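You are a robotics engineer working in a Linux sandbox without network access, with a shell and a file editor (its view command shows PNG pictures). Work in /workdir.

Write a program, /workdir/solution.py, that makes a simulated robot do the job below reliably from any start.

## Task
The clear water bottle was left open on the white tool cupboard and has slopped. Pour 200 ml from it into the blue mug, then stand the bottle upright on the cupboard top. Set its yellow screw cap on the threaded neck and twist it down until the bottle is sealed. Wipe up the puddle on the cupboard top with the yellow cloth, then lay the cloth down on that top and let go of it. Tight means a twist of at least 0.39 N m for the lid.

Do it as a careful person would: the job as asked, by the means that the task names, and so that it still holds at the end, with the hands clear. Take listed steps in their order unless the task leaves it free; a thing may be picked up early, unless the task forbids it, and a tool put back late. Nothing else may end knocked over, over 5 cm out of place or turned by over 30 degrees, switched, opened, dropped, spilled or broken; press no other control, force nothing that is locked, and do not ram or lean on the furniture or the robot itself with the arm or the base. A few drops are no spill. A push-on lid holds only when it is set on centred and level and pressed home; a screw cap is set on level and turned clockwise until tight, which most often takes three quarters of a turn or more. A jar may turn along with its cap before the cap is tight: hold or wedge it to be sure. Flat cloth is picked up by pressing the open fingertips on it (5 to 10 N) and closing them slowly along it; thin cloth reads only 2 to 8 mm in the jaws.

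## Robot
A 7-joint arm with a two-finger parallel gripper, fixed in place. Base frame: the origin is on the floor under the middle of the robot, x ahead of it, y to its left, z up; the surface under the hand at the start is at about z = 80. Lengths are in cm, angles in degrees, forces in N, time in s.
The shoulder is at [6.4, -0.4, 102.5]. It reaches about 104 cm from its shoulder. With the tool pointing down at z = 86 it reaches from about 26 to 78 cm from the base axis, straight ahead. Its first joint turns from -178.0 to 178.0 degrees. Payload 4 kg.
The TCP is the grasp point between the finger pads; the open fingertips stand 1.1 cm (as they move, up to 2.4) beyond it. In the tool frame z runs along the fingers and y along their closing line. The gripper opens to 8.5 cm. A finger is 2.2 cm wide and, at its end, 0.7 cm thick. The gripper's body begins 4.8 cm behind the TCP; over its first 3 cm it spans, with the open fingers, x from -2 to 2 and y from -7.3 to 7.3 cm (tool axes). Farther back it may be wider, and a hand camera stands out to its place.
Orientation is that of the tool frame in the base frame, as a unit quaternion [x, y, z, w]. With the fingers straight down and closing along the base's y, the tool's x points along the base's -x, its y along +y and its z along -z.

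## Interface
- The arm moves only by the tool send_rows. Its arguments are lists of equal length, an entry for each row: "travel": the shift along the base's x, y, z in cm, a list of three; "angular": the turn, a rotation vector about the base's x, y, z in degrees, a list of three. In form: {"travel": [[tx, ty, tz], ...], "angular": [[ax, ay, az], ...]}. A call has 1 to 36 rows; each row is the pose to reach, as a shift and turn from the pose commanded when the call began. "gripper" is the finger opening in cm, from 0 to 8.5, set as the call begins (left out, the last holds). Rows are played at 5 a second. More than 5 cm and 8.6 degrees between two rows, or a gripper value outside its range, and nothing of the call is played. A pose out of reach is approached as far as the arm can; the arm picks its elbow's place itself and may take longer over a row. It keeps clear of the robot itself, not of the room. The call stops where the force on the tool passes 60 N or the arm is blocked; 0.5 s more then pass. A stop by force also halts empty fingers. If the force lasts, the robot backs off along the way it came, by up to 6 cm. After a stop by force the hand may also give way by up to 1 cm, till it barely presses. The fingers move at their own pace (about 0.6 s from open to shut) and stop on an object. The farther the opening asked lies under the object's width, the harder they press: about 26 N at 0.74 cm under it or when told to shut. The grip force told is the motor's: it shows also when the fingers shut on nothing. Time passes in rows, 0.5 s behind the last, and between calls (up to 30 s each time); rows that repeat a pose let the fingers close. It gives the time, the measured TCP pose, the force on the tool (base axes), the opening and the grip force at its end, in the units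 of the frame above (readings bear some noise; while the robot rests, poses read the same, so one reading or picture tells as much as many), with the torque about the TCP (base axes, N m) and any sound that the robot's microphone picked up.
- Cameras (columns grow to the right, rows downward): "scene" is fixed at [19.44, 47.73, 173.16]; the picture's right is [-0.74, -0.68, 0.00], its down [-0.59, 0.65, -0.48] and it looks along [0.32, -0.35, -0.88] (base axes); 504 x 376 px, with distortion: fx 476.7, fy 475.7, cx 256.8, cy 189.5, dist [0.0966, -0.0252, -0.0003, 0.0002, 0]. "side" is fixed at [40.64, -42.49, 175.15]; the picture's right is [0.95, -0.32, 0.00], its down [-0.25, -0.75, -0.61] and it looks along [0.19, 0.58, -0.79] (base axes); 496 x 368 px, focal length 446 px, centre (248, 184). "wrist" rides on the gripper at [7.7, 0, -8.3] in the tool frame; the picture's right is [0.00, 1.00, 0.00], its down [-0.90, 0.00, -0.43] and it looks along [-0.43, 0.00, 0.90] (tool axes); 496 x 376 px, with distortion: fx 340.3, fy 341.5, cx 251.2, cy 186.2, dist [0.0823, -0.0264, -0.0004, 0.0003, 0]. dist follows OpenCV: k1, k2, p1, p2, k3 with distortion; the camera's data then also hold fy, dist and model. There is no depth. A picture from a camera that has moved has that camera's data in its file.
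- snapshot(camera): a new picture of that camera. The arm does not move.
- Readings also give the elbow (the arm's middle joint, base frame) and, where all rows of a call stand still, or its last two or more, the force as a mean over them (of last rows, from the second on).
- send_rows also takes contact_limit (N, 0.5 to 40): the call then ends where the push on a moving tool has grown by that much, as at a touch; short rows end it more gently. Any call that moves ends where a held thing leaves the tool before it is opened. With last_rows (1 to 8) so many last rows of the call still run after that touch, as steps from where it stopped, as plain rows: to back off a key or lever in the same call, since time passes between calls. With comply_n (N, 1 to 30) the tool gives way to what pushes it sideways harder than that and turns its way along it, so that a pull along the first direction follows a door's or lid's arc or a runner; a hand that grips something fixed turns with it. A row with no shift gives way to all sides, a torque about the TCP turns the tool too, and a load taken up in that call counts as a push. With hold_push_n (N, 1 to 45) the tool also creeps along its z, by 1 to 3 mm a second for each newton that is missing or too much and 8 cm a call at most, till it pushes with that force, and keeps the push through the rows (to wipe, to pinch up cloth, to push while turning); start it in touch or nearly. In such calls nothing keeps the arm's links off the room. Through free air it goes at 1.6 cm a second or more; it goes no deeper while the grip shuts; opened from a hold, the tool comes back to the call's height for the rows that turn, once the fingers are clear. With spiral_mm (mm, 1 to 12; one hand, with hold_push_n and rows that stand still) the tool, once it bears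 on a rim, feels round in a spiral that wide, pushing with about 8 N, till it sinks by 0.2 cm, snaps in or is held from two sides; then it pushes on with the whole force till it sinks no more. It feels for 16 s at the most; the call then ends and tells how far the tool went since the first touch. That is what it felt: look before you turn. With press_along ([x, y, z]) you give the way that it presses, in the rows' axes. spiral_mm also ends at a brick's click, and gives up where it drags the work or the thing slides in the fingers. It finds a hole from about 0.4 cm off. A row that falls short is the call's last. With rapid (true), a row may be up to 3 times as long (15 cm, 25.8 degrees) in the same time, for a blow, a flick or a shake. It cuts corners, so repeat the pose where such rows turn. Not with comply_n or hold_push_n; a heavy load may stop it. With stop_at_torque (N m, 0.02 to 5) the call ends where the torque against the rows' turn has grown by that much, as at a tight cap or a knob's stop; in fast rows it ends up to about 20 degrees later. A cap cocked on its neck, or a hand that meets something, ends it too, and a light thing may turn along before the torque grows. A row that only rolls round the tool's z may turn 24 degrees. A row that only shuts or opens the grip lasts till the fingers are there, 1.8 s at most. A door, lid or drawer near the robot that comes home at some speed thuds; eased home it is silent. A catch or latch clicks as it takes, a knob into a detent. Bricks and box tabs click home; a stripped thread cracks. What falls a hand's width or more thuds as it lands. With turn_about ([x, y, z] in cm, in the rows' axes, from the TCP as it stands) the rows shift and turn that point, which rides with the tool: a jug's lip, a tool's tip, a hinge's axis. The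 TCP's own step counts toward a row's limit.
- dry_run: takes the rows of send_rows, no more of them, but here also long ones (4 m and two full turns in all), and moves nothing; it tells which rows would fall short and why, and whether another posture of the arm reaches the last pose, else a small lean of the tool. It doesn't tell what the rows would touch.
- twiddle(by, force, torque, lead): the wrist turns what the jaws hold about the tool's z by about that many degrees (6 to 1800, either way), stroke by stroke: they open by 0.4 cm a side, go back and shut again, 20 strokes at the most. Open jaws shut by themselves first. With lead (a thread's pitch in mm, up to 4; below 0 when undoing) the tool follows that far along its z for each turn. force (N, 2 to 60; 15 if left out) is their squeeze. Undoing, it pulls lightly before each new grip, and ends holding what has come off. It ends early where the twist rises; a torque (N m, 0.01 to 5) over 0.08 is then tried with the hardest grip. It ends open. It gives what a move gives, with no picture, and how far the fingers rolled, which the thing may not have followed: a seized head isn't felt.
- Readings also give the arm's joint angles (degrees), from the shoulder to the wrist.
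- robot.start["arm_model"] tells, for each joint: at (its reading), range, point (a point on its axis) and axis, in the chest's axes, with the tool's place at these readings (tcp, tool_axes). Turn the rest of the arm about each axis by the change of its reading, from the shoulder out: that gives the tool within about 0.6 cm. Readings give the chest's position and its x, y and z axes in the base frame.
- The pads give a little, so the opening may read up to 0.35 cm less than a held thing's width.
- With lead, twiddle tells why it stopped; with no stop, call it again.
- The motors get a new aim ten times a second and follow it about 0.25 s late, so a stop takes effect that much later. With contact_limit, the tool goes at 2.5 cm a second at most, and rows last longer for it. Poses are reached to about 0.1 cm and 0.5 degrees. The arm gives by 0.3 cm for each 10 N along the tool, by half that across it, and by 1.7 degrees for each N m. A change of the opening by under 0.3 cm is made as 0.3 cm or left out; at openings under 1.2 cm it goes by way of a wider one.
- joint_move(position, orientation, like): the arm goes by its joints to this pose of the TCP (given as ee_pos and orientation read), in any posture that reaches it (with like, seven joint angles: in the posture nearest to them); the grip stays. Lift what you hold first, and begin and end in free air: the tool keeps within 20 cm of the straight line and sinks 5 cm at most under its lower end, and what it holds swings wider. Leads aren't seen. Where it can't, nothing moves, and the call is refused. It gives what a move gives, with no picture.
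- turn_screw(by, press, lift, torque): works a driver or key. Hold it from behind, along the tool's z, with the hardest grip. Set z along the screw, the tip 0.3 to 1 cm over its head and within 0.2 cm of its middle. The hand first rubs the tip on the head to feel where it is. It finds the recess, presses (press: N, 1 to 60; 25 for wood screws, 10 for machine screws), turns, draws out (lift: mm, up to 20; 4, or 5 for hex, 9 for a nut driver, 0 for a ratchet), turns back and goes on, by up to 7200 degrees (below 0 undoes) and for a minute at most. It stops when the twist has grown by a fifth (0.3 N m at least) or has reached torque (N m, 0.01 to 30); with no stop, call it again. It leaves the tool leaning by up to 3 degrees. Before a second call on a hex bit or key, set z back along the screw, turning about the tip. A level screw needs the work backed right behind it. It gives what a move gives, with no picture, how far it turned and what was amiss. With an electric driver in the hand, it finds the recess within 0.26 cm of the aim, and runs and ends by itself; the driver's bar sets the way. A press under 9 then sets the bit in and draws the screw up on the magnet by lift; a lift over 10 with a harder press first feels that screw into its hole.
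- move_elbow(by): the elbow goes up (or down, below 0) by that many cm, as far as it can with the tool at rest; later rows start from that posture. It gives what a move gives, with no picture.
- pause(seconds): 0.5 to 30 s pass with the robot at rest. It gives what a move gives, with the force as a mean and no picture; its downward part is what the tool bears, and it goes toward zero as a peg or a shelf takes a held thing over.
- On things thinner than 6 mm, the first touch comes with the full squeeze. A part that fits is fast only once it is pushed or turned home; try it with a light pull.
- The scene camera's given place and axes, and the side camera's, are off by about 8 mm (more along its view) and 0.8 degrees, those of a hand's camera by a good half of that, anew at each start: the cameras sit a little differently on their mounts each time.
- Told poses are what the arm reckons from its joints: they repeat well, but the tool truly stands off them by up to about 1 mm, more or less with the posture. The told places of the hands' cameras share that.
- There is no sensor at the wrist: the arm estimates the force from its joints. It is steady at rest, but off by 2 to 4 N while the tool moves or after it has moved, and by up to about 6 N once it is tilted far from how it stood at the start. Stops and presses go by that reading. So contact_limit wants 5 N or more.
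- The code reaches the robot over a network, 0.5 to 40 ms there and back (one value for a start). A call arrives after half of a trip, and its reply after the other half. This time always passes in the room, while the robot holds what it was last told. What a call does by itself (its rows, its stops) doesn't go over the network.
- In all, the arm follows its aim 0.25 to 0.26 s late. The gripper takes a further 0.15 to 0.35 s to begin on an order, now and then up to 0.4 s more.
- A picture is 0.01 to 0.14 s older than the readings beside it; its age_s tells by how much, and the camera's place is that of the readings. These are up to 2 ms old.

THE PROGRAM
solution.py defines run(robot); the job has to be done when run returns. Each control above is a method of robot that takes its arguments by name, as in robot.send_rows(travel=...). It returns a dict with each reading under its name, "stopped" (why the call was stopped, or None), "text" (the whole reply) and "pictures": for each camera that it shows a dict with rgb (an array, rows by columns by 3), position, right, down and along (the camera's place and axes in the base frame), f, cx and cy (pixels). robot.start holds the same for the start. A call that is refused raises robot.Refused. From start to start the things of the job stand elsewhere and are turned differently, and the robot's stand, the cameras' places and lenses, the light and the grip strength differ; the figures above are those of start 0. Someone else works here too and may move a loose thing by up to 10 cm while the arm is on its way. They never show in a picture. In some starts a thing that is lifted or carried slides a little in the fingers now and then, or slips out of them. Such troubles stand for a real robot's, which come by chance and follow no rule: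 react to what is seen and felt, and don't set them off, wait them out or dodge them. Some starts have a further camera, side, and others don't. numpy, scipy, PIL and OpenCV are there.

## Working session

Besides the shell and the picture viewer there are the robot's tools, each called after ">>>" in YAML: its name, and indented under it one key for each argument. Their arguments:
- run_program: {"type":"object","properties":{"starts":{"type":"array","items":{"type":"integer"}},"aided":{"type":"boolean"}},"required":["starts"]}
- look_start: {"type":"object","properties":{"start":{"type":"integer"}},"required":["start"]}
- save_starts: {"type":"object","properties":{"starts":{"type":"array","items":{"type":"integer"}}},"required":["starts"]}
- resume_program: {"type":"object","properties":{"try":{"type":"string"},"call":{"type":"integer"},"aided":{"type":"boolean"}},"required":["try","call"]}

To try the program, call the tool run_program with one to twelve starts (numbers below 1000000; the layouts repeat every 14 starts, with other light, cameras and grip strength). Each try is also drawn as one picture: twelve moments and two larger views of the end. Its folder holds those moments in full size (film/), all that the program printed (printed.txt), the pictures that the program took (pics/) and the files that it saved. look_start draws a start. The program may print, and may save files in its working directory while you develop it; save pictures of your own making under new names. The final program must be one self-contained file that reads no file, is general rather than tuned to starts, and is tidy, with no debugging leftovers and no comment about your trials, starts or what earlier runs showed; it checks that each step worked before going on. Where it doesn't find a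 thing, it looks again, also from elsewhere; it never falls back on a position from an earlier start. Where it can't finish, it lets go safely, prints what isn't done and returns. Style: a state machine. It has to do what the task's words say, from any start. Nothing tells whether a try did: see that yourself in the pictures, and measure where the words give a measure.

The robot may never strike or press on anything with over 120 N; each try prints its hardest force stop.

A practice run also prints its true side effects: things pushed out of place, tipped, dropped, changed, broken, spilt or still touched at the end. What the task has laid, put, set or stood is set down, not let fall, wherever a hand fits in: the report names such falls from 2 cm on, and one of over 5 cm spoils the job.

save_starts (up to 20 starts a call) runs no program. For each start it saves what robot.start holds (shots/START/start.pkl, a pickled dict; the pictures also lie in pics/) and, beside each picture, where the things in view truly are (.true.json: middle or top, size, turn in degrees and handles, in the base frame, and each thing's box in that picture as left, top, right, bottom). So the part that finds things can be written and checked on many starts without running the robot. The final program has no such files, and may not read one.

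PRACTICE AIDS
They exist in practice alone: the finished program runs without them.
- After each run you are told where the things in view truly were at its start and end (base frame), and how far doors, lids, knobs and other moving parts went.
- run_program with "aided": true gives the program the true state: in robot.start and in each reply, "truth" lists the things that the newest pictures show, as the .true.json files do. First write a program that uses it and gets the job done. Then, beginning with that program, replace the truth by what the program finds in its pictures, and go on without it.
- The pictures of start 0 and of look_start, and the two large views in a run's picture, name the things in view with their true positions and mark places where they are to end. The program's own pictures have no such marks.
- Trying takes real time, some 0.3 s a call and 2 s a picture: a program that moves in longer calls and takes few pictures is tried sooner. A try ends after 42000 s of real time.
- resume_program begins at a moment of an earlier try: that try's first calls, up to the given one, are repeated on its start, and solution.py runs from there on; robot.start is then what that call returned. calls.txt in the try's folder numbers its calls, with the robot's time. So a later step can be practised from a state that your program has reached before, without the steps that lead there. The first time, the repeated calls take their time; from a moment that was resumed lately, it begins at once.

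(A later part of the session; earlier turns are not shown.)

```bash
cd /workdir; cat src/p5_job.py
```

```text
from p4_job import *


# ------------------------------------------------------------------- the job

class Job:
    """The state machine. Each state is a method that returns the next one, or None at the end."""
    VISITS = 10  # to one state, at most
    WEIGHINGS = 4  # between two steps of the tilt
    FIRST_ML = 70  # of the step that starts the flow, at most
    TAPS = 30  # of the cap on the neck after one look, at most

    def __init__(self, robot):
        self.refused = robot.Refused
        self.arm, self.room = Arm(robot), Room()
        self.eyes = Eyes(robot, self.arm, self.room)
        self.moves = Moves(self.arm, Kinematics(robot.start), self.room)
        self.visits = Counter()
        self.to_do = ["pour the water", "stand the bottle up", "seal the bottle", "wipe up the puddle",
                      "lay the cloth down"]
        self.held = None  # name of what is in the fingers
        self.home = None  # tool pose at which that was picked up
        self.confirmed = False  # whether a thing hidden from the last look was then seen in its place from elsewhere
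        self.to_pour = True  # whether the mug is known to need more
        self.fill = USUAL_FILL  # ml in the bottle, and the doubt of that
        self.in_mug = 0.0
        self.stroke = None  # of the hand on the cap
        self.cap_in_hand = None  # middle of its underside, in the tool frame
        self.cap_look = None  # its yellow in the hand camera's picture
        self.cap_home = None  # where it lay
        self.wedge = None  # the way into the corner

    def run(self):
        state = self.survey
        try:
            while state:
                self.visits[state.__name__] += 1
                if self.visits[state.__name__] > self.VISITS:
                    raise Stuck(f"the step '{state.__name__}' keeps failing")
                state = state()
        except (Stuck, self.refused) as trouble:
            print(f"Stopped: {trouble}.")
            self.let_go()
        print(f"Not done: {', '.join(self.to_do)}." if self.to_do else "The job is done.")

    def finished(self, step):
        if step in self.to_do:
            self.to_do.remove(step)

    def let_go(self):
        """Puts what is held back where it came from, and takes the hand away."""
        arm = self.arm
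        with suppress(self.refused):
            if self.held:
                arm.move(self.home.raised_to(max(arm.pose.height, self.home.height + 2)), step=1.5, contact_limit=15)
                self.set_down(self.home.height + (2.0 if self.held == "cloth" else 0.0))
                arm.grip(min(arm.width + 2.5, 8.5))
            arm.move(arm.pose.moved(-6 * arm.pose.R[:, 2]), contact_limit=10)

    # ---------------------------------------------------- getting about, looking

    @staticmethod
    def need(plan, aim):
        if plan is None:
            raise Stuck(f"the arm finds no way to {aim}")
        return plan

    def travel(self, plan, opening):
        """Takes the empty hand to where a plan begins."""
        arm, kinematics = self.arm, self.moves.kinematics
        route = self.moves.planner.joint_route(arm.joints, plan.joints, arm.width)
        for pose, joints in zip([*map(kinematics.pose, route[:-1]), plan.path[0]], route):
            try:
                arrived = arm.swing(pose, joints)
            except self.refused:
                arrived = arm.play([*map(kinematics.pose, np.linspace(arm.joints, joints, 20)[1:-1]), pose, pose],
                                   contact_limit=20)
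            if not arrived:
                raise Stuck("the arm was stopped on its way")
        if abs(opening - arm.width) > 0.3:
            arm.grip(opening, rows=2)

    def look_at(self, target, distance, turn=-15, pitch=62, roll=0):
        self.travel(self.need(self.moves.view(self.eyes.pose_for, target, distance, turn, pitch, roll), "look"), 8.5)
        return self.eyes.look()

    def search(self, name):
        """Looks for a thing where it was last, then all over the top; gives the picture that shows it."""
        last, height = self.room.place_of(name), dict(bottle=16.0, mug=5.0).get(name, 0.0)
        spots = [] if last is None else [(last + height * UP, 50 if name == "cloth" else 36, -20, 70)]
        spots += [(self.room.point(u, v, height / 2), 50, turn, 70)
                  for u, v, turn in ((-22, 5, 0), (-2, -8, -30), (-14, 10, -50), (-26, -8, 20), (20, -8, -45))]
        for spot in spots:
            view = self.look_at(*spot)
            if name in view.found:
                return view
        raise Stuck(f"the {name} is nowhere to be seen")

    def find(self, name):
        """Looks for a thing from here, and else from elsewhere."""
        if name not in self.eyes.look().found:
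            self.search(name)

    def last_look(self, name, aimed_at):
        """The small shift that a thing needs after one more look, or None if it has to be planned for anew."""
        if name not in self.eyes.look().found and not self.confirmed:
            self.search(name)
            self.confirmed = apart(self.room.places[name], aimed_at) < 0.7
            return None
        self.confirmed = False
        shift = self.room.places[name] - aimed_at
        return shift if np.linalg.norm(shift) < 0.7 else None

    def set_down(self, height):
        """Lowers what is held until it bears, at a little under that height of the TCP at the latest."""
        arm = self.arm
        for _ in range(3):
            before = arm.force[2]
            if not arm.touch(min(height - 0.25 - arm.pose.height, 0) * UP) or arm.pose.height < height + 0.2:
                return
            if arm.force[2] - before > 5:
                return

    # ------------------------------------------------------------------ survey

    def survey(self):
        """Finds the cupboard and the things on it."""
        eyes, room = self.eyes, self.room
        if not eyes.guess_cupboard():
            return self.look_round
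        views = []
        for u, v, h, *how in ((-21, 7, 6, 50, -10, 70, 0), (3, -6, 0, 44, -35, 68, 0), (-23, 11, 9, 42, -40, 60, -90)):
            views.append(self.look_at(room.point(u, v, h), *how))
            fit = eyes.fit_cupboard()
        if fit < 0.5:
            return self.look_round
        for name in ("puddle", "cloth"):
            if not any(name in view.found for view in views):
                self.search(name)
        for name in 2 * ("mug", "bottle", "cap"):
            if not eyes.is_sure_of(name):
                self.search(name)
        eyes.renew_fixed()
        eyes.learn_blue()
        return self.take_bottle

    def look_round(self):
        """Takes new pictures, with the hand turned and a little higher."""
        arm = self.arm
        arm.move(arm.pose.turned(UP, np.copysign(50, arm.joints[6]), arm.pose.p).moved(2 * UP), contact_limit=15)
        self.eyes.snap()
        self.eyes.renew_fixed()
        return self.survey

    # ----------------------------------------------------------------- pouring

    def take_bottle(self):
        arm, moves, aimed_at = self.arm, self.moves, self.room.places["bottle"]
        plan = self.need(moves.grasp(), "grasp the bottle")
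        moves.grip_pitch, opening = plan.detail
        moves.grip_height = GRASP_HEIGHT
        self.travel(plan, opening)
        shift = self.last_look("bottle", aimed_at)
        if shift is None:
            return self.take_bottle
        leaning = self.room.bottle_may_lean()
        if leaning:
            shift += 0.7 * unit(self.room.place_of("cloth") - aimed_at)
        grasp = plan.path[-1].moved(shift)
        arm.move(grasp.backed(5.5))
        arm.move(grasp, grasp, step=1.2)
        arm.grip(5.3, rows=5)
        if not 5.45 < arm.width < 6.4:
            self.leave_bottle()
            return self.take_bottle
        self.held, self.home = "bottle", grasp
        self.eyes.forget("bottle")
        lifted = grasp.moved(CARRY_HEIGHT * UP)
        if not (self.carry([lifted]) and self.carry([lifted.backed(5.5)])):
            return self.save_bottle
        return self.pour if self.to_pour and not leaning else self.stand_bottle

    def holds_bottle(self):
        """Whether the bottle is still in the fingers and has not slid far down; notes how far it has."""
        arm, moves = self.arm, self.moves
        if arm.width < 5.45:
            return False
        height = self.eyes.height_of_grip(arm.pose.R @ pointing(0, moves.grip_pitch).T @ pointing(0, 0),
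                                          moves.grip_height)
        if height is None or height < moves.grip_height + 1.1:
            return True
        moves.grip_height = height
        return False

    def carry(self, poses):
        """Moves the bottle gently, a short leg at a time; False as soon as it has slipped."""
        rows = through([self.arm.pose, *poses], 1.2)
        for leg in np.array_split(np.arange(len(rows)), int(np.ceil(len(rows) / 7))):
            self.arm.play([rows[i] for i in leg])
            if not self.holds_bottle():
                return False
        return True

    def save_bottle(self):
        """A bottle that has slid is stood down, to be taken anew. On the cloth's edge it could topple,
        so from near there it is first carried clear, if the fingers still have it by its body."""
        arm, height = self.arm, self.moves.grip_height
        if arm.width > 5.45:
            if height < GRASP_HEIGHT + 2.6 and self.room.gap_to("cloth", arm.pose.p) < 5.4:
                arm.move(arm.pose.raised_to(height + CARRY_HEIGHT), step=1.0)
                return self.stand_bottle
            self.set_down(GRASP_HEIGHT)
        self.leave_bottle()
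        return self.take_bottle

    def leave_bottle(self):
        arm = self.arm
        arm.grip(8.5)
        self.held = None
        self.eyes.forget("bottle")
        self.room.places["bottle"] = at_height(arm.pose.p, 0)
        arm.move(arm.pose.backed(6), arm.pose.backed(9).moved(11 * UP), step=2.0)
        self.find("bottle")

    def pour(self):
        arm = self.arm
        way, heading, side = self.need(self.moves.pour(), "pour").detail
        if not self.carry(way):
            return self.save_bottle
        pose_at, flow = partial(self.moves.pour_pose, heading, side), Flow(*self.fill)
        tilt = flow.safe_tilt
        arm.play([pose_at(angle) for angle in np.linspace(0, tilt, 20)])
        if self.holds_bottle():
            if self.visits["pour"] > 4 or not self.eyes.mug_has_moved():
                tilt = self.meter_out(flow, pose_at, tilt)
                self.in_mug, self.fill = self.in_mug + flow.poured, (flow.remaining, 15.0)
            self.to_pour = False
        arm.play([pose_at(angle) for angle in np.linspace(tilt, 0, 18)])
        return self.stand_bottle if self.holds_bottle() else self.save_bottle

    def meter_out(self, flow, pose_at, tilt):
        """Tips the bottle in a few steps, weighing it between them; gives the tilt it ends at.

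        A large pour cannot be reckoned closely, so it is aimed a little short."""
        arm, upright = self.arm, pose_at(0).R.T @ UP
        wanted = 0.9 * (TARGET_ML - self.in_mug)

        def true_tilt():
            return np.degrees(np.arccos((arm.pose.R @ upright)[2]))

        def turn(tilts, rows):
            arm.play([pose_at(angle) for angle in tilts])
            flow.turned(rows, true_tilt(), arm.time)
            return tilts[-1]

        flow.time, flow.tilt, weighings = arm.time, tilt, self.WEIGHINGS
        for _ in range(40):
            soon, later = flow.outcomes(0, [1.1, 3.5])
            if soon > wanted or arm.width < 5.45:
                break
            if weighings >= self.WEIGHINGS and tilt < 97 and later < wanted:
                amount = wanted + 5 if flow.poured > 15 else min(wanted + 5, flow.poured + self.FIRST_ML)
                steps = np.arange(1, 98.6 - tilt, 0.5)
                step = np.interp(amount, flow.outcomes(steps, 3.8, caution=1), steps)
                rows = int(np.ceil(step / flow.ON))
                tilt, weighings = turn(np.linspace(tilt, tilt + step, rows + 1)[1:], rows), 0
            else:
                arm.rest()
                flow.weighed(arm.force[2], true_tilt(), arm.time)
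                weighings += 1
        wait = np.abs(flow.outcomes(0, flow.ROW * np.arange(7)) - wanted).argmin()
        return turn([tilt] * wait + [tilt - flow.BACK * row for row in range(1, 7)], 6)

    def stand_bottle(self):
        plan = self.need(self.moves.stand(), "stand the bottle up")
        if not self.carry(plan.detail):
            return self.save_bottle
        self.set_down(plan.path[0].height)
        self.leave_bottle()
        return self.take_bottle if self.to_pour or self.room.bottle_may_lean() else self.check_mug

    def check_mug(self):
        """Reads the mug's level until two views agree; what is missing is poured after."""
        readings = []
        for turn, pitch in ((10, 54), (-35, 58), (-60, 52), (35, 62)):
            view = self.look_at(at_height(self.room.places["mug"], 7), 24, turn, pitch)
            reading = water_in_mug(view if "mug" in view.found else self.search("mug"))
            if reading is None:
                continue
            if agreeing := [other for other in readings if abs(other - reading) < 6]:
                self.in_mug = np.mean([reading, *agreeing])
                break
            readings.append(reading)
        if self.in_mug < TARGET_ML - 7 and self.visits["check_mug"] < 4:
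            self.eyes.renew_fixed()
            self.eyes.learn_blue()
            self.to_pour = True
            return self.take_bottle
        self.finished("stand the bottle up")
        if abs(self.in_mug - TARGET_ML) < 20:
            self.finished("pour the water")
        print(f"The mug holds {self.in_mug:.0f} ml.")
        return self.take_cap

    # ----------------------------------------------------------------- capping

    def take_cap(self):
        arm, aimed_at = self.arm, self.room.places["cap"]
        plan = self.need(self.moves.pick_cap(), "pick the cap up")
        self.travel(plan, CAP_OPENING)
        shift = self.last_look("cap", aimed_at)
        if shift is None:
            return self.take_cap
        grip, high, self.stroke = plan.detail
        grip = grip.moved(shift)
        arm.move(grip.moved(1.5 * UP), grip.moved(0.5 * UP), grip, grip, step=2.0)
        arm.settle_at(grip)
        arm.grip(2.5)
        self.held, self.home, self.cap_home = "cap", grip, self.room.places["cap"]
        self.cap_in_hand = arm.pose.to_local(self.cap_home) * [1, 0, 1]
        view = self.eyes.snap()
        self.cap_look = view.yellow * view.paint(cylinder(self.cap_home, CAP_RADIUS + 0.3, CAP_HEIGHT + 0.3, -0.1))
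        if not self.holds_cap():
            return self.put_cap_back
        self.eyes.forget("cap")
        arm.move(grip.moved(2 * UP), high)
        return self.set_cap

    def holds_cap(self):
        return 2.85 < self.arm.width < 3.45

    def cap_sits_well(self, view):
        """Whether the cap is still where it was gripped."""
        return self.holds_cap() and (view.yellow * self.cap_look).sum() > 0.9 * (self.cap_look ** 2).sum()

    def put_cap_back(self):
        """Sets a cap that sits badly in the fingers down again, to take it anew."""
        arm = self.arm
        if self.holds_cap():
            arm.move(arm.pose.raised_to(max(arm.pose.height, BOTTLE_HEIGHT + 5)))
            arm.move(self.home.raised_to(arm.pose.height))
            self.set_down(self.home.height)
            if arm.pose.height > BOTTLE_HEIGHT:  # the cap had caught on the neck and has brought the bottle along
                return self.cap_is_on
        arm.grip(CAP_OPENING)
        arm.move(arm.pose.moved(5 * UP))
        self.held = None
        self.room.places["cap"] = at_height(self.home.to_base(self.cap_in_hand), 0)
        self.search("cap")
        return self.take_cap

    def over_neck(self, height):
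        """Tool pose that holds the cap's underside at that height on the bottle's axis."""
        axes = pointing(self.stroke.heading, 90 - self.stroke.lean)
        return Pose(at_height(self.room.places["bottle"], height) - axes @ self.cap_in_hand, axes)

    def set_cap(self):
        arm, aimed_at = self.arm, self.room.places["bottle"]
        arm.move(sighting(aimed_at, self.over_neck(0).R, PAST_CAP))
        view = self.eyes.look(skip=("cap",))
        if "bottle" not in view.found or apart(self.room.places["bottle"], aimed_at) > 1.5:
            return self.put_cap_back
        if not self.cap_sits_well(view):
            return self.put_cap_back
        if self.tap_cap_on():
            return self.cap_is_on
        arm.move(arm.pose.moved(2 * UP))
        return self.set_cap if self.visits["set_cap"] % 2 else self.put_cap_back

    def tap_cap_on(self, cell=0.03):
        """The cap has under a millimetre of play, and rubbing it round only drags the bottle along. So it
        is tapped on the rim, each time where the neck most likely is, until it sinks; False if it does not."""
        arm, foot = self.arm, self.room.places["bottle"]
        x, y = np.mgrid[-0.6:0.6:cell, -0.6:0.6:cell]
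        chance = (0.15 ** 2 + x * x + y * y) ** -2

        def underside():
            return arm.pose.to_base(self.cap_in_hand) - foot

        def tap(shift, rim):
            above = self.over_neck(rim + 0.35).moved(shift)
            arm.move(arm.pose.raised_to(max(arm.pose.height, above.height)), above, above, step=1.5)
            arm.touch(-1.25 * UP, limit=5, step=0.125)

        tap(0.5 * direction(self.stroke.heading), BOTTLE_HEIGHT + 0.3)  # off the middle, to feel the rim's height
        arm.press(6, -UP, rows=4)
        self.unload(-UP)
        rims = [underside()[2]]
        for _ in range(self.TAPS):
            if not self.holds_cap() or abs(rims[-1] - BOTTLE_HEIGHT) > 0.8:
                break
            likeliest, rim = cv2.GaussianBlur(chance, (0, 0), 0.05 / cell).argmax(), np.median(rims[-5:])
            tap([x.flat[likeliest], y.flat[likeliest], 0], max(rim, rims[-1]))
            if underside()[2] < rim - 0.12:
                arm.press(8, -UP)
                self.unload(-UP)
                if underside()[2] < rim - 0.4:
                    return self.holds_cap()
            at_x, at_y, height = underside()
            chance[np.hypot(x - at_x, y - at_y) < 0.08] *= 0.2
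            rims.append(height)
        return False

    def cap_is_on(self):
        self.eyes.shapes["bottle"] = CAPPED
        self.eyes.shapes.pop("cap", None)
        self.leave_cap()
        return self.thread_cap

    def unload(self, along):
        """Takes the push along a direction off, so that the hand stays put when it opens."""
        for _ in range(4):
            push = -self.arm.force @ along
            if push < 3.5:
                return
            self.arm.play([self.arm.pose.moved(-0.045 * push * along)] * 2)

    def thread_cap(self):
        """Runs the cap down stroke by stroke. Once it seats, the bottle merely turns along."""
        arm, aimed_at = self.arm, self.room.places["bottle"]
        plan = self.need(self.moves.thread(), "turn the cap")
        self.travel(plan, 4.6)
        shift = self.last_look("bottle", aimed_at)
        if shift is None:
            return self.thread_cap
        heading, lean, span = plan.detail
        axis = at_height(aimed_at + shift, CAP_SEAT + 0.15)
        start = cap_grip(axis, heading, lean, 0.25)
        self.cap_in_hand = start.to_local(axis)
        arm.move(start.moved(2.5 * UP), start, start, step=1.5)
        for _ in range(int(np.ceil(430 / span))):
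            arm.grip(0, rows=3)
            arm.press(8, -UP, rows=4)
            arm.press(8, -UP, arc(arm.pose, -UP, span, axis))
            self.unload(-UP)
            arm.grip(4.6, rows=2)
            arm.play([*arc(start, -UP, span, axis)[::-1], start, start])
        self.leave_cap()
        return self.tighten_cap

    def tighten_cap(self):
        """Carries the bottle by its cap to where it can be tilted into the corner."""
        arm, aimed_at = self.arm, self.room.places["bottle"]
        plan = self.need(self.moves.wedge(), "wedge the bottle in the corner")
        self.travel(plan, 4.6)
        shift = self.last_look("bottle", aimed_at)
        if shift is None:
            return self.tighten_cap
        self.wedge = plan.detail
        grip, stood = self.wedge.grip.moved(shift), self.wedge.stood
        arm.move(grip.moved(1.5 * UP), grip, grip, step=1.5)
        arm.settle_at(grip)
        arm.grip(0)
        self.held, self.home = "bottle", stood
        self.cap_in_hand = arm.pose.to_local(at_height(aimed_at + shift, CAP_SEAT)) * [1, 0, 1]
        arm.move(grip.moved(1.2 * UP), step=0.4)
        if self.holds_cap():
            arm.move(stood.moved(1.2 * UP), step=1.0)
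        if not self.holds_cap():
            return self.regrip_cap
        if not arm.touch(-2.0 * UP, limit=7, step=0.15):
            return self.cap_came_off
        return self.twist_in_corner if arm.pose.height < stood.height + 0.3 else self.regrip_cap

    def leave_cap(self):
        """Opens the fingers on the bottle's cap and looks where the bottle stands."""
        arm, under = self.arm, self.arm.pose.to_base(self.cap_in_hand)
        arm.grip(4.8)
        self.held = None
        arm.move(arm.pose.moved(3 * UP), sighting(under, arm.pose.R))
        self.eyes.forget("bottle")
        self.room.places["bottle"] = at_height(under, 0)
        self.find("bottle")

    def regrip_cap(self):
        """Stands a bottle that has slid in the fingers down, to take it anew."""
        if self.holds_cap():
            self.set_down(self.home.height)
        self.leave_cap()
        return self.tighten_cap

    def cap_came_off(self):
        """The bottle did not come along, so the thread has not taken: the cap has to be set on anew."""
        self.held, self.home = "cap", Pose(self.cap_home - self.arm.pose.R @ self.cap_in_hand, self.arm.pose.R)
        self.eyes.shapes = dict(SHAPES)
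        self.eyes.current.pop("bottle", None)
        return self.put_cap_back

    def twist_in_corner(self):
        arm, (_, stood, tilting, away, slide) = self.arm, self.wedge
        on_axis, down = self.cap_in_hand, stood.R.T @ -UP
        self.home = stood
        arm.play([stood, *tilting])
        wedged = arm.touch(-(slide + 2.5) * away, limit=12, step=0.5)
        twist = self.twist(on_axis, down) if wedged and self.holds_cap() else 0.0
        turned = tilting[-1].R.T @ arm.pose.R
        back = [Pose(pose.to_base(on_axis - turned @ on_axis), pose.R @ turned) for pose in [*tilting[::-1], stood]]
        arm.move(back[0], step=0.7)
        arm.play(back)
        arm.touch(-1.2 * UP)
        self.leave_cap()
        if twist < TIGHT_NM and self.visits["twist_in_corner"] < 3:
            return self.tighten_cap
        if twist >= TIGHT_NM:
            self.finished("seal the bottle")
        print(f"The cap took a twist of {twist:.2f} N m.")
        return self.check_puddle

    def twist(self, on_axis, down):
        """Turns the cap of the wedged bottle in strokes, pushing ever harder; gives the greatest twist felt."""
        arm, touched, twists = self.arm, self.arm.pose.p, [0.0]
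        axis = arm.pose.R @ down

        def turning(degrees, step):
            return arc(arm.pose, axis, degrees, arm.pose.to_base(on_axis), step)

        def pads_slip():
            return (arm.pose.p - touched) @ axis > 0.55

        for push in min(arm.squeeze, 36.0) * np.array([0.86, 0.98, 1.08]):
            arm.press(push, axis, rows=12)
            idle, turned = arm.torque @ axis, 0.0
            while turned < WEDGE_TWIST and not pads_slip():
                arm.press(push, axis, turning(WEDGE_TWIST / 2, 2.0))
                twists.append(idle - arm.torque @ axis)
                turned += WEDGE_TWIST / 2
            slipped = pads_slip()
            self.unload(axis)
            if slipped:
                break
            arm.play(turning(-turned, 4.0))
        return max(twists)

    # ------------------------------------------------------------------ wiping

    def check_puddle(self):
        """Takes a fresh look at the puddle and at what stands beside it."""
        self.look_at(self.room.place_of("puddle") + 6 * self.room.frame.R[:, 0], 46, -35, 68)
        return self.take_cloth

    def take_cloth(self):
        arm = self.arm
        self.search("cloth")
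        plan = self.need(self.moves.pinch(), "pick the cloth up")
        self.travel(plan, CLOTH_OPENING)
        pinch = plan.path[-1]
        arm.move(pinch.moved(3 * UP))
        arm.touch(-3.5 * UP, limit=5, step=0.2)
        arm.press(7, -UP, rows=5)
        for opening in (5.2, 3.9, 2.6, 1.3, 0):
            arm.press(7, -UP, rows=4, gripper=opening)
        self.held, self.home = "cloth", pinch
        arm.move(arm.pose.moved(5 * UP), step=1.0)
        arm.move(plan.path[0], step=2.0)
        self.eyes.snap()
        return self.wipe if self.holds_cloth() else self.take_cloth

    def holds_cloth(self):
        if self.arm.width < 0.15:
            self.held = None
        return self.held is not None

    def wipe(self):
        arm = self.arm
        (above, poses), lifted = self.need(self.moves.wipe(), "wipe").detail, arm.pose
        arm.move(above, poses[0].moved(1.5 * UP), step=2.0)
        if self.holds_cloth():
            arm.press(7, -UP, rows=8)
            for goal in [*poses[1:], *poses[-2::-1]]:
                arm.press(7, -UP, through([arm.pose, goal.raised_to(arm.pose.height)], 0.9))
        arm.move(arm.pose.raised_to(lifted.height), lifted, step=2.0)
        return self.lay_cloth if self.holds_cloth() else self.take_cloth

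    def lay_cloth(self):
        arm = self.arm
        arm.move(arm.pose.raised_to(5.5), step=1.5)
        arm.touch(-2.0 * UP, limit=5)
        arm.grip(6.0)
        self.held = None
        arm.move(arm.pose.moved(15 * UP))
        return self.check_top

    def check_top(self):
        """Sees that the cloth lies on the top and that the puddle is gone."""
        self.search("cloth")
        self.finished("lay the cloth down")
        place = self.room.place_of("puddle")
        self.eyes.forget("puddle")
        wet = self.look_at(place, 36, -35, 68).found.get("puddle")
        if wet is None or apart(wet, place) > 14:
            self.finished("wipe up the puddle")
        elif self.visits["check_top"] < 3:
            return self.take_cloth
        return None


def run(robot):
    Job(robot).run()
```

```bash
cd /workdir; cat src/p1_core.py
```

```text
"""Pour 200 ml into the mug, seal the bottle and wipe up the puddle.

The job is a state machine (class Job). Each state looks, plans, acts, checks
the outcome and names the next state. Lengths are in cm, angles in degrees.

The bottle is too light to resist the twist that seals it. So once the cap is
run down, the hand tilts the bottle by its cap and wedges its foot into the
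corner between the wall and the parts cabinet for the last part of the turn.
"""
from collections import Counter, namedtuple
from contextlib import suppress
from functools import partial
from itertools import product
from operator import itemgetter

import cv2
import numpy as np
from scipy.ndimage import map_coordinates
from scipy.optimize import least_squares
from scipy.spatial.transform import Rotation

UP = np.array([0.0, 0.0, 1.0])
TOP = 80.0  # height of the cupboard top
LEAN_BACK = 16.0  # of the upper arm at most, because of the mast behind it

# The furniture, from the middle of the top: u to the right, v to the wall, h up.
HALF_WIDTH, HALF_DEPTH, WALL = 40.0, 20.0, 21.1
CABINET_LEFT, CABINET_RIGHT, CABINET_FRONT, CABINET_HEIGHT = -5.0, 35.0, 3.25, 29.2

# The things of the job.
BOTTLE_HEIGHT, BOTTLE_RADIUS, FOOT_RADIUS, LIP_RADIUS = 21.3, 3.05, 2.5, 1.1
BORE_HEIGHTS = [0.3, 0.9, 13.8, 15.1, 17.0, 18.6, 19.2, BOTTLE_HEIGHT]
BORE_RADII = [2.55, 3.03, 3.03, 2.55, 1.83, 1.23, 1.12, 1.1]  # of the bottle's inside at those heights
RING_HEIGHT, RING_RADIUS = 19.6, 1.55  # of the yellow ring round its neck
GRASP_HEIGHT = 10.5  # of the TCP on the bottle
CAP_HEIGHT, CAP_RADIUS = 1.3, 1.6
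CAP_SEAT = 20.4  # height of the cap's lower edge once it is screwed down
MUG_HEIGHT, MUG_RADIUS, MUG_BORE, MUG_FLOOR = 9.5, 3.85, 3.3, 0.4
TAPE_HEIGHT, TAPE_RADIUS = 2.5, 5.6

TARGET_ML = 200.0
USUAL_FILL = 370.0, 30.0  # ml in an opened bottle, and the doubt of that
TIGHT_NM = 0.39


class Stuck(Exception):
    """The job cannot go on."""


# ------------------------------------------------------------------ geometry

def unit(vector):
    return np.asarray(vector, float) / np.linalg.norm(vector)


def rotation(axis, degrees):
    """Rotation matrix about an axis; a stack of them for several angles."""
    return Rotation.from_rotvec(np.multiply.outer(np.radians(degrees), unit(axis))).as_matrix()


def turn_between(first, second):
    """Rotation vector, in degrees, that takes one set of axes to another."""
    return Rotation.from_matrix(second @ first.T).as_rotvec(degrees=True)


def direction(heading, pitch=0.0):
    """Unit vector with a heading about the vertical and a pitch below level."""
    heading, pitch = np.radians([heading, pitch])
    return np.array([np.cos(heading) * np.cos(pitch), np.sin(heading) * np.cos(pitch), -np.sin(pitch)])


def heading_of(vector):
    return np.degrees(np.arctan2(vector[1], vector[0]))


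def pointing(heading, pitch):
    """Axes with z along that direction and x, the camera's side, on top."""
    x, z = direction(heading, pitch - 90), direction(heading, pitch)
    return np.column_stack([x, np.cross(z, x), z])


def at_height(point, height):
    """The point above or below this one at a height over the cupboard top."""
    return np.array([point[0], point[1], TOP + height])


def apart(first, second):
    """Level distance between two points."""
    return np.hypot(first[0] - second[0], first[1] - second[1])


def circle(centre, radius, count=48):
    angle = np.linspace(0, 2 * np.pi, count, endpoint=False)
    return centre + radius * np.column_stack([np.cos(angle), np.sin(angle), 0 * angle])


def cylinder(foot, radius, high, low=0.0):
    """Points on both rims of an upright cylinder."""
    return np.vstack([circle(at_height(foot, height), radius) for height in (low, high)])


def area_of(outline):
    return cv2.contourArea(outline[:, :2].astype(np.float32))


def middle_of(outline):
    moments = cv2.moments(outline[:, :2].astype(np.float32))
    return np.array([moments["m10"] / moments["m00"], moments["m01"] / moments["m00"], TOP])


class Pose(namedtuple("Pose", "p R")):
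    """A place and a set of axes in the base frame."""

    def moved(self, shift):
        return Pose(self.p + shift, self.R)

    def turned(self, axis, degrees, about):
        turn = rotation(axis, degrees)
        return Pose(about + turn @ (self.p - about), turn @ self.R)

    def backed(self, distance):
        """The pose drawn back along the level part of its z."""
        return self.moved(-distance * direction(heading_of(self.R[:, 2])))

    def raised_to(self, height):
        return Pose(at_height(self.p, height), self.R)

    @property
    def height(self):
        return self.p[2] - TOP

    def to_base(self, points):
        return np.asarray(points, float) @ self.R.T + self.p

    def to_local(self, points):
        return (np.asarray(points, float) - self.p) @ self.R


def through(poses, step=3.0, turn_step=7.5):
    """Rows that lead from the first pose through the others in bounded steps."""
    rows = []
    for start, goal in zip(poses, poses[1:]):
        shift, turn = goal.p - start.p, turn_between(start.R, goal.R)
        count = int(np.ceil(max(np.linalg.norm(shift) / step, np.linalg.norm(turn) / turn_step, 1)))
        parts = np.arange(1, count + 1) / count
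        turns = Rotation.from_rotvec(np.outer(parts, turn), degrees=True).as_matrix()
        rows += [Pose(start.p + part * shift, each @ start.R) for part, each in zip(parts, turns)]
    return rows


def dense(poses):
    return [poses[0], *through(poses)]


def arc(pose, axis, degrees, about, step=7.5):
    """Rows that turn a pose about an axis through a point."""
    count = int(np.ceil(abs(degrees) / step))
    return [pose.turned(axis, degrees * i / count, about) for i in range(1, count + 1)]


# ------------------------------------------------------- the arm and the room

class Kinematics:
    """The arm's joints, both ways; the inverse keeps the elbow up."""

    def __init__(self, start):
        model = start["arm_model"]
        chest = Pose(np.array(start["chest position"]), np.array(start["chest axes"]).T)
        self.limits = np.array(model["range"])
        self.at = np.array(model["at"])
        self.points = chest.to_base(model["point"])
        self.axes = np.array(model["axis"]) @ chest.R.T
        self.tool = Pose(chest.to_base(model["tcp"]), chest.R @ np.array(model["tool_axes"]).T)
        (tcp,), (self.straight,), (points,) = self.forward(np.zeros((1, 7)))
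        self.shoulder = np.array([*points[0, :2], points[1, 2]])
        self.upper, self.fore, self.hand = np.diff([points[1, 2], points[3, 2], points[5, 2], tcp[2]])

    def forward(self, joints):
        """TCP, tool axes and the joints' places for each row of joint angles."""
        axes, shift, points = np.eye(3), np.zeros((len(joints), 3)), []
        for point, axis, change in zip(self.points, self.axes, (joints - self.at).T):
            points.append(axes @ point + shift)
            axes = axes @ rotation(axis, change)
            shift = points[-1] - axes @ point
        return axes @ self.tool.p + shift, axes @ self.tool.R, np.stack(points, 1)

    def pose(self, joints):
        (tcp,), (axes,), _ = self.forward(joints[None])
        return Pose(tcp, axes)

    def inverse(self, path, bend):
        """Joint angles along a path, with the wrist bent one way (1) or the other (-1)."""
        axes = np.array([pose.R for pose in path])
        x, y, z = (np.array([pose.p for pose in path]) - self.hand * axes[:, :, 2] - self.shoulder).T
        out, swing = np.hypot(x, y), np.arctan2(y, x)
        cosine = (out * out + z * z - self.upper ** 2 - self.fore ** 2) / (2 * self.upper * self.fore)
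        elbow = np.arccos(np.clip(cosine, -1, 1))
        lift = np.arctan2(out, z) - np.arctan2(self.fore * np.sin(elbow), self.upper + self.fore * np.cos(elbow))
        forearm = Rotation.from_euler("ZY", np.column_stack([swing, lift + elbow])).as_matrix()
        wrist = forearm.transpose(0, 2, 1) @ axes @ self.straight.T
        twist = np.unwrap(-np.arctan2(bend * wrist[:, 1, 2], bend * wrist[:, 0, 2]))
        roll = np.unwrap(-np.arctan2(bend * wrist[:, 2, 1], -bend * wrist[:, 2, 0]))
        flex = bend * np.arccos(np.clip(wrist[:, 2, 2], -1, 1))
        return np.degrees(np.column_stack([swing, lift, 0 * swing, elbow, twist, flex, roll]))


def fingertip(opening):
    """How far the fingertips stand beyond the TCP."""
    return np.interp(opening, [0, 3.2, 5.2, 6.5, 8.5], [2.4, 2.3, 2.05, 1.75, 1.1])


def hand_balls(opening):
    """Balls (x, y, z, radius in the tool frame) round the fingers, and round the rest of the hand."""
    half, tip = opening / 2, fingertip(opening)
    fingers = [(x, side * (half + 0.35), tip - 0.4, 0.45) for x in (-0.7, 0.7) for side in (-1, 1)]
    fingers += [(0, side * (half + 0.7), tip - 3.3, 1.2) for side in (-1, 1)]
    body = [(0, side * (3.3 + 0.45 * half), -6.0, 2.1) for side in (-1, 1)]
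    body += [(0, 0, z, 4.4) for z in (-9.5, -14, -19, -25, -31)]
    body += [(8.4, 0, -10.2, 2.9), (5.5, 2.2, -19, 3.2), (5.5, -2.2, -19, 3.2)]
    return np.array(fingers), np.array(body)


class Room:
    """Where the cupboard stands and where the things on it were last seen."""

    def __init__(self):
        self.frame = None
        self.places = {}  # name -> middle of the thing's foot
        self.handle = None  # heading of the mug's handle
        self.outlines = {}  # name -> polygon on the top, for the cloth and the puddle

    @property
    def ahead(self):
        """Heading towards the wall."""
        return heading_of(self.frame.R[:, 1])

    def point(self, u, v, h=0.0):
        return self.frame.to_base([u, v, h])

    def place_of(self, name):
        """Where a thing was last seen, or None."""
        return middle_of(self.outlines[name]) if name in self.outlines else self.places.get(name)

    def on_top(self, point, margin=0.0):
        u, v, _ = self.frame.to_local(point)
        return min(HALF_WIDTH - abs(u), HALF_DEPTH - abs(v)) > margin

    def cylinders(self):
        """The standing things as (name, foot, radius, height)."""
        sizes = dict(bottle=[(BOTTLE_RADIUS, 15.0), (1.9, BOTTLE_HEIGHT + 0.5)], cap=[(CAP_RADIUS, CAP_HEIGHT)],
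                     mug=[(MUG_RADIUS, MUG_HEIGHT)], tape=[(TAPE_RADIUS, TAPE_HEIGHT)])
        found = [(name, foot, *size) for name, foot in self.places.items() for size in sizes[name]]
        if "mug" in self.places and self.handle is not None:
            found += [("mug", self.places["mug"] + out * direction(self.handle), 1.3, height)
                      for out, height in ((4.8, 8.7), (6.6, 7.8))]
        return found

    def distance(self, points, skip=()):
        """Distance from each point to the nearest obstacle that is not skipped."""
        local = self.frame.to_local(points)
        nearest = WALL - local[..., 1]
        boxes = [("top", (-HALF_WIDTH, -HALF_DEPTH - 2, -TOP), (HALF_WIDTH, WALL, 0)),
                 ("cabinet", (CABINET_LEFT, CABINET_FRONT, 0), (CABINET_RIGHT, WALL, CABINET_HEIGHT)),
                 ("handles", (CABINET_LEFT + 2, CABINET_FRONT - 1.6, 4), (CABINET_RIGHT, WALL, CABINET_HEIGHT - 3)),
                 ("brackets", (CABINET_LEFT + 3, WALL - 9, 0), (CABINET_RIGHT, WALL, CABINET_HEIGHT + 9)),
                 ("peg rail", (-58, WALL - 10, 60.5), (-5, WALL, 70))]
        for name, low, high in boxes:
            if name not in skip:
                beyond = np.maximum(np.maximum(low - local, local - high), 0)
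                nearest = np.minimum(nearest, np.linalg.norm(beyond, axis=-1))
        for name, foot, radius, height in self.cylinders():
            if name not in skip:
                offset = points - foot
                out = np.maximum(np.linalg.norm(offset[..., :2], axis=-1) - radius, 0)
                nearest = np.minimum(nearest, np.hypot(out, np.maximum(offset[..., 2] - height, 0)))
        return nearest

    def gap_to(self, name, point):
        """Level distance from a point to the cloth or the puddle; below 0 over it."""
        return -cv2.pointPolygonTest(self.outlines[name][:, :2].astype(np.float32), (point[0], point[1]), True)

    def free_radius(self, point, skip=()):
        """Radius of the bare, dry patch of the top round a point."""
        u, v, _ = self.frame.to_local(point)
        gaps = [HALF_WIDTH - abs(u), HALF_DEPTH - abs(v), self.distance(at_height(point, 1.0), ("top", *skip))]
        return min(gaps + [self.gap_to(name, point) for name in self.outlines if name not in skip])

    def bottle_may_lean(self):
        """Whether the bottle's neck is where it would be with one side of the foot on the cloth."""
        return -1.0 < self.gap_to("cloth", self.places["bottle"]) < 4.7

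    def in_sight(self, eye, target):
        """Whether the furniture leaves the line between two points free."""
        line = eye + np.outer(np.linspace(0, 0.93, 40), target - eye)
        return self.distance(line, ("top", "brackets", *self.places)).min() > 0


Plan = namedtuple("Plan", "cost joints path detail")


class Planner:
    """Rates paths of the tool by their room to the obstacles and to the joints' limits."""

    def __init__(self, kinematics, room):
        self.kinematics, self.room = kinematics, room

    def clearances(self, joints, opening, skip=(), load=None):
        """Least distance to the room of the fingers with their load, and of the rest."""
        tcp, axes, points = self.kinematics.forward(joints)

        def gap(balls, ignored):
            centres = tcp[:, None] + balls[:, :3] @ axes.transpose(0, 2, 1)
            return (self.room.distance(centres, ignored) - balls[:, 3]).min()

        fingers, body = hand_balls(opening)
        if load is not None:
            fingers = np.vstack([fingers, load])
        forearm = np.stack([points[:, 5] + part * (points[:, 3] - points[:, 5]) for part in (0.3, 0.6, 1)], 1)
        rest = min(gap(body, skip), self.room.distance(forearm).min() - 5.3)
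        return gap(fingers, ("top", *skip)), rest

    def rate(self, path, opening, skip=(), load=None, bends=(1, -1), penalty=0.0, detail=None):
        """The path as a Plan with its better wrist bend, or None if it cannot be driven."""
        plans = []
        for bend in bends:
            joints = self.kinematics.inverse(path, bend)
            low, high = self.kinematics.limits.T
            spare = np.minimum(joints - low, high - joints).min(0)
            slack = [*((spare - [5, 5, 5, 5, 15, 5, 15]) / [20, 15, 20, 15, 40, 15, 40]),
                     (joints[:, 1].min() + LEAN_BACK) / 8, (joints[:, 3].min() - 18) / 20,
                     (np.abs(joints[:, 5]).min() - 10) / 20]
            if min(slack) > 0:
                fingers, rest = self.clearances(joints, opening, skip, load)
                slack += [fingers / 1.5, (rest - 0.3) / 2.5]
            if min(slack) > 0:
                shortfall = np.maximum(1 - np.array(slack), 0)
                cost = (shortfall ** 2).sum() + (shortfall[-2:] ** 4).sum() * 3 + np.abs(joints[0, 4]) / 900
                plans.append(Plan(cost + penalty, joints[0], path, detail))
        return best(plans)

    def joint_route(self, start, goal, opening):
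        """Postures between which the joints can run straight, with the arm drawn in where needed."""
        def drawn_in(joints, lift, elbow):
            return np.array([joints[0], lift, 0, elbow, *joints[4:]])

        def room_on(route):
            joints = np.vstack([np.linspace(a, b, 25) for a, b in zip(route, route[1:])])
            lowest = self.kinematics.forward(joints)[0][:, 2].min() - TOP
            return min(*self.clearances(joints, opening), lowest - 3.0)

        routes = [[start, goal]]
        for arm in product((-10, 0, 10, 20, 30, 40), (70, 85, 100, 115, 130)):
            routes += [[start, drawn_in(start + part * (goal - start), *arm), goal] for part in (0.3, 0.5, 0.7)]
            routes += [[start, drawn_in(start, *arm), drawn_in(goal, *arm), goal]]
        routes.sort(key=lambda route: np.abs(np.diff(route, axis=0)[:, :4]).sum() + 10 * len(route))
        wanted = min(3.0, 0.8 * room_on([start, start]), 0.8 * room_on([goal, goal]))
        route = next((route for route in routes if room_on(route) >= wanted), None) or max(routes, key=room_on)
        if room_on(route) < min(wanted, 0.5) - 0.3:
            raise Stuck("the arm finds no free way")
        return [each for a, b in zip(route, route[1:]) for each in self._legs(a, b)]

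    def _legs(self, start, goal):
        """Splits a joint move until the tool keeps near its straight line in each part."""
        tcp = self.kinematics.forward(np.linspace(start, goal, 15))[0]
        bulge = np.linalg.norm(tcp - np.linspace(tcp[0], tcp[-1], 15), axis=1).max()
        if bulge < 12 and tcp[:, 2].min() > min(tcp[0, 2], tcp[-1, 2]) - 2.5:
            return [goal]
        middle = (start + goal) / 2
        return self._legs(start, middle) + self._legs(middle, goal)


def best(plans):
    return min((plan for plan in plans if plan), key=lambda plan: plan.cost, default=None)


class Arm:
    """The robot's controls in terms of poses, and its latest readings."""

    def __init__(self, robot):
        self.robot = robot
        self._note(robot.start)

    def _note(self, reply):
        self.pose = Pose(np.array(reply["ee_pos"], float), Rotation.from_quat(reply["orientation"]).as_matrix())
        self.joints = np.array(reply["joint angles"], float)
        self.force = np.array(reply.get("mean force", reply["force"]), float)
        self.torque = np.array(reply["wrist_torque"], float)
        self.width, self.squeeze = reply["grip_width"], reply["grasp_force"]
        self.time, self.stopped = reply["time"], reply["stopped"]

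    @property
    def bend(self):
        return 1 if self.joints[5] >= 0 else -1

    def play(self, path, **options):
        """Plays the poses as rows; False if the robot stopped on the way."""
        rows = through([self.pose, *path], 4.0, 8.0)
        calls = int(np.ceil(len(rows) / 36))
        for index in np.array_split(np.arange(len(rows)), calls):
            self._note(self.robot.send_rows(
                travel=[(rows[i].p - self.pose.p).tolist() for i in index],
                angular=[turn_between(self.pose.R, rows[i].R).tolist() for i in index], **options))
            if self.stopped:
                return False
        return True

    def move(self, *goals, step=2.5, **options):
        """Goes straight through the poses; False if the robot stopped on the way."""
        return self.play(through([self.pose, *goals], step), **options)

    def settle_at(self, goal, within=0.12):
        """Takes out what is left between the tool and a pose nearby."""
        if np.linalg.norm(goal.p - self.pose.p) > within:
            self.play([goal, goal])

    def touch(self, shift, limit=6.0, step=0.25):
        """Goes by that shift at most; True if it met something."""
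        return not self.move(self.pose.moved(shift), step=step, contact_limit=limit)

    def press(self, newtons, along, path=None, rows=6, **options):
        """Pushes that hard along a direction, standing still or following a path."""
        return self.play(path or [self.pose] * rows, hold_push_n=newtons, press_along=along.tolist(), **options)

    def grip(self, opening, rows=4):
        self.play([self.pose] * rows, gripper=opening)

    def rest(self, seconds=0.5):
        self._note(self.robot.pause(seconds=seconds))

    def swing(self, pose, joints):
        """Goes to a pose by the joints, in the posture given."""
        self._note(self.robot.joint_move(position=pose.p.tolist(), like=joints.tolist(),
                                         orientation=Rotation.from_matrix(pose.R).as_quat().tolist()))
        if not self.stopped and np.linalg.norm(pose.p - self.pose.p) > 0.3:
            self.rest()
        return not self.stopped
```

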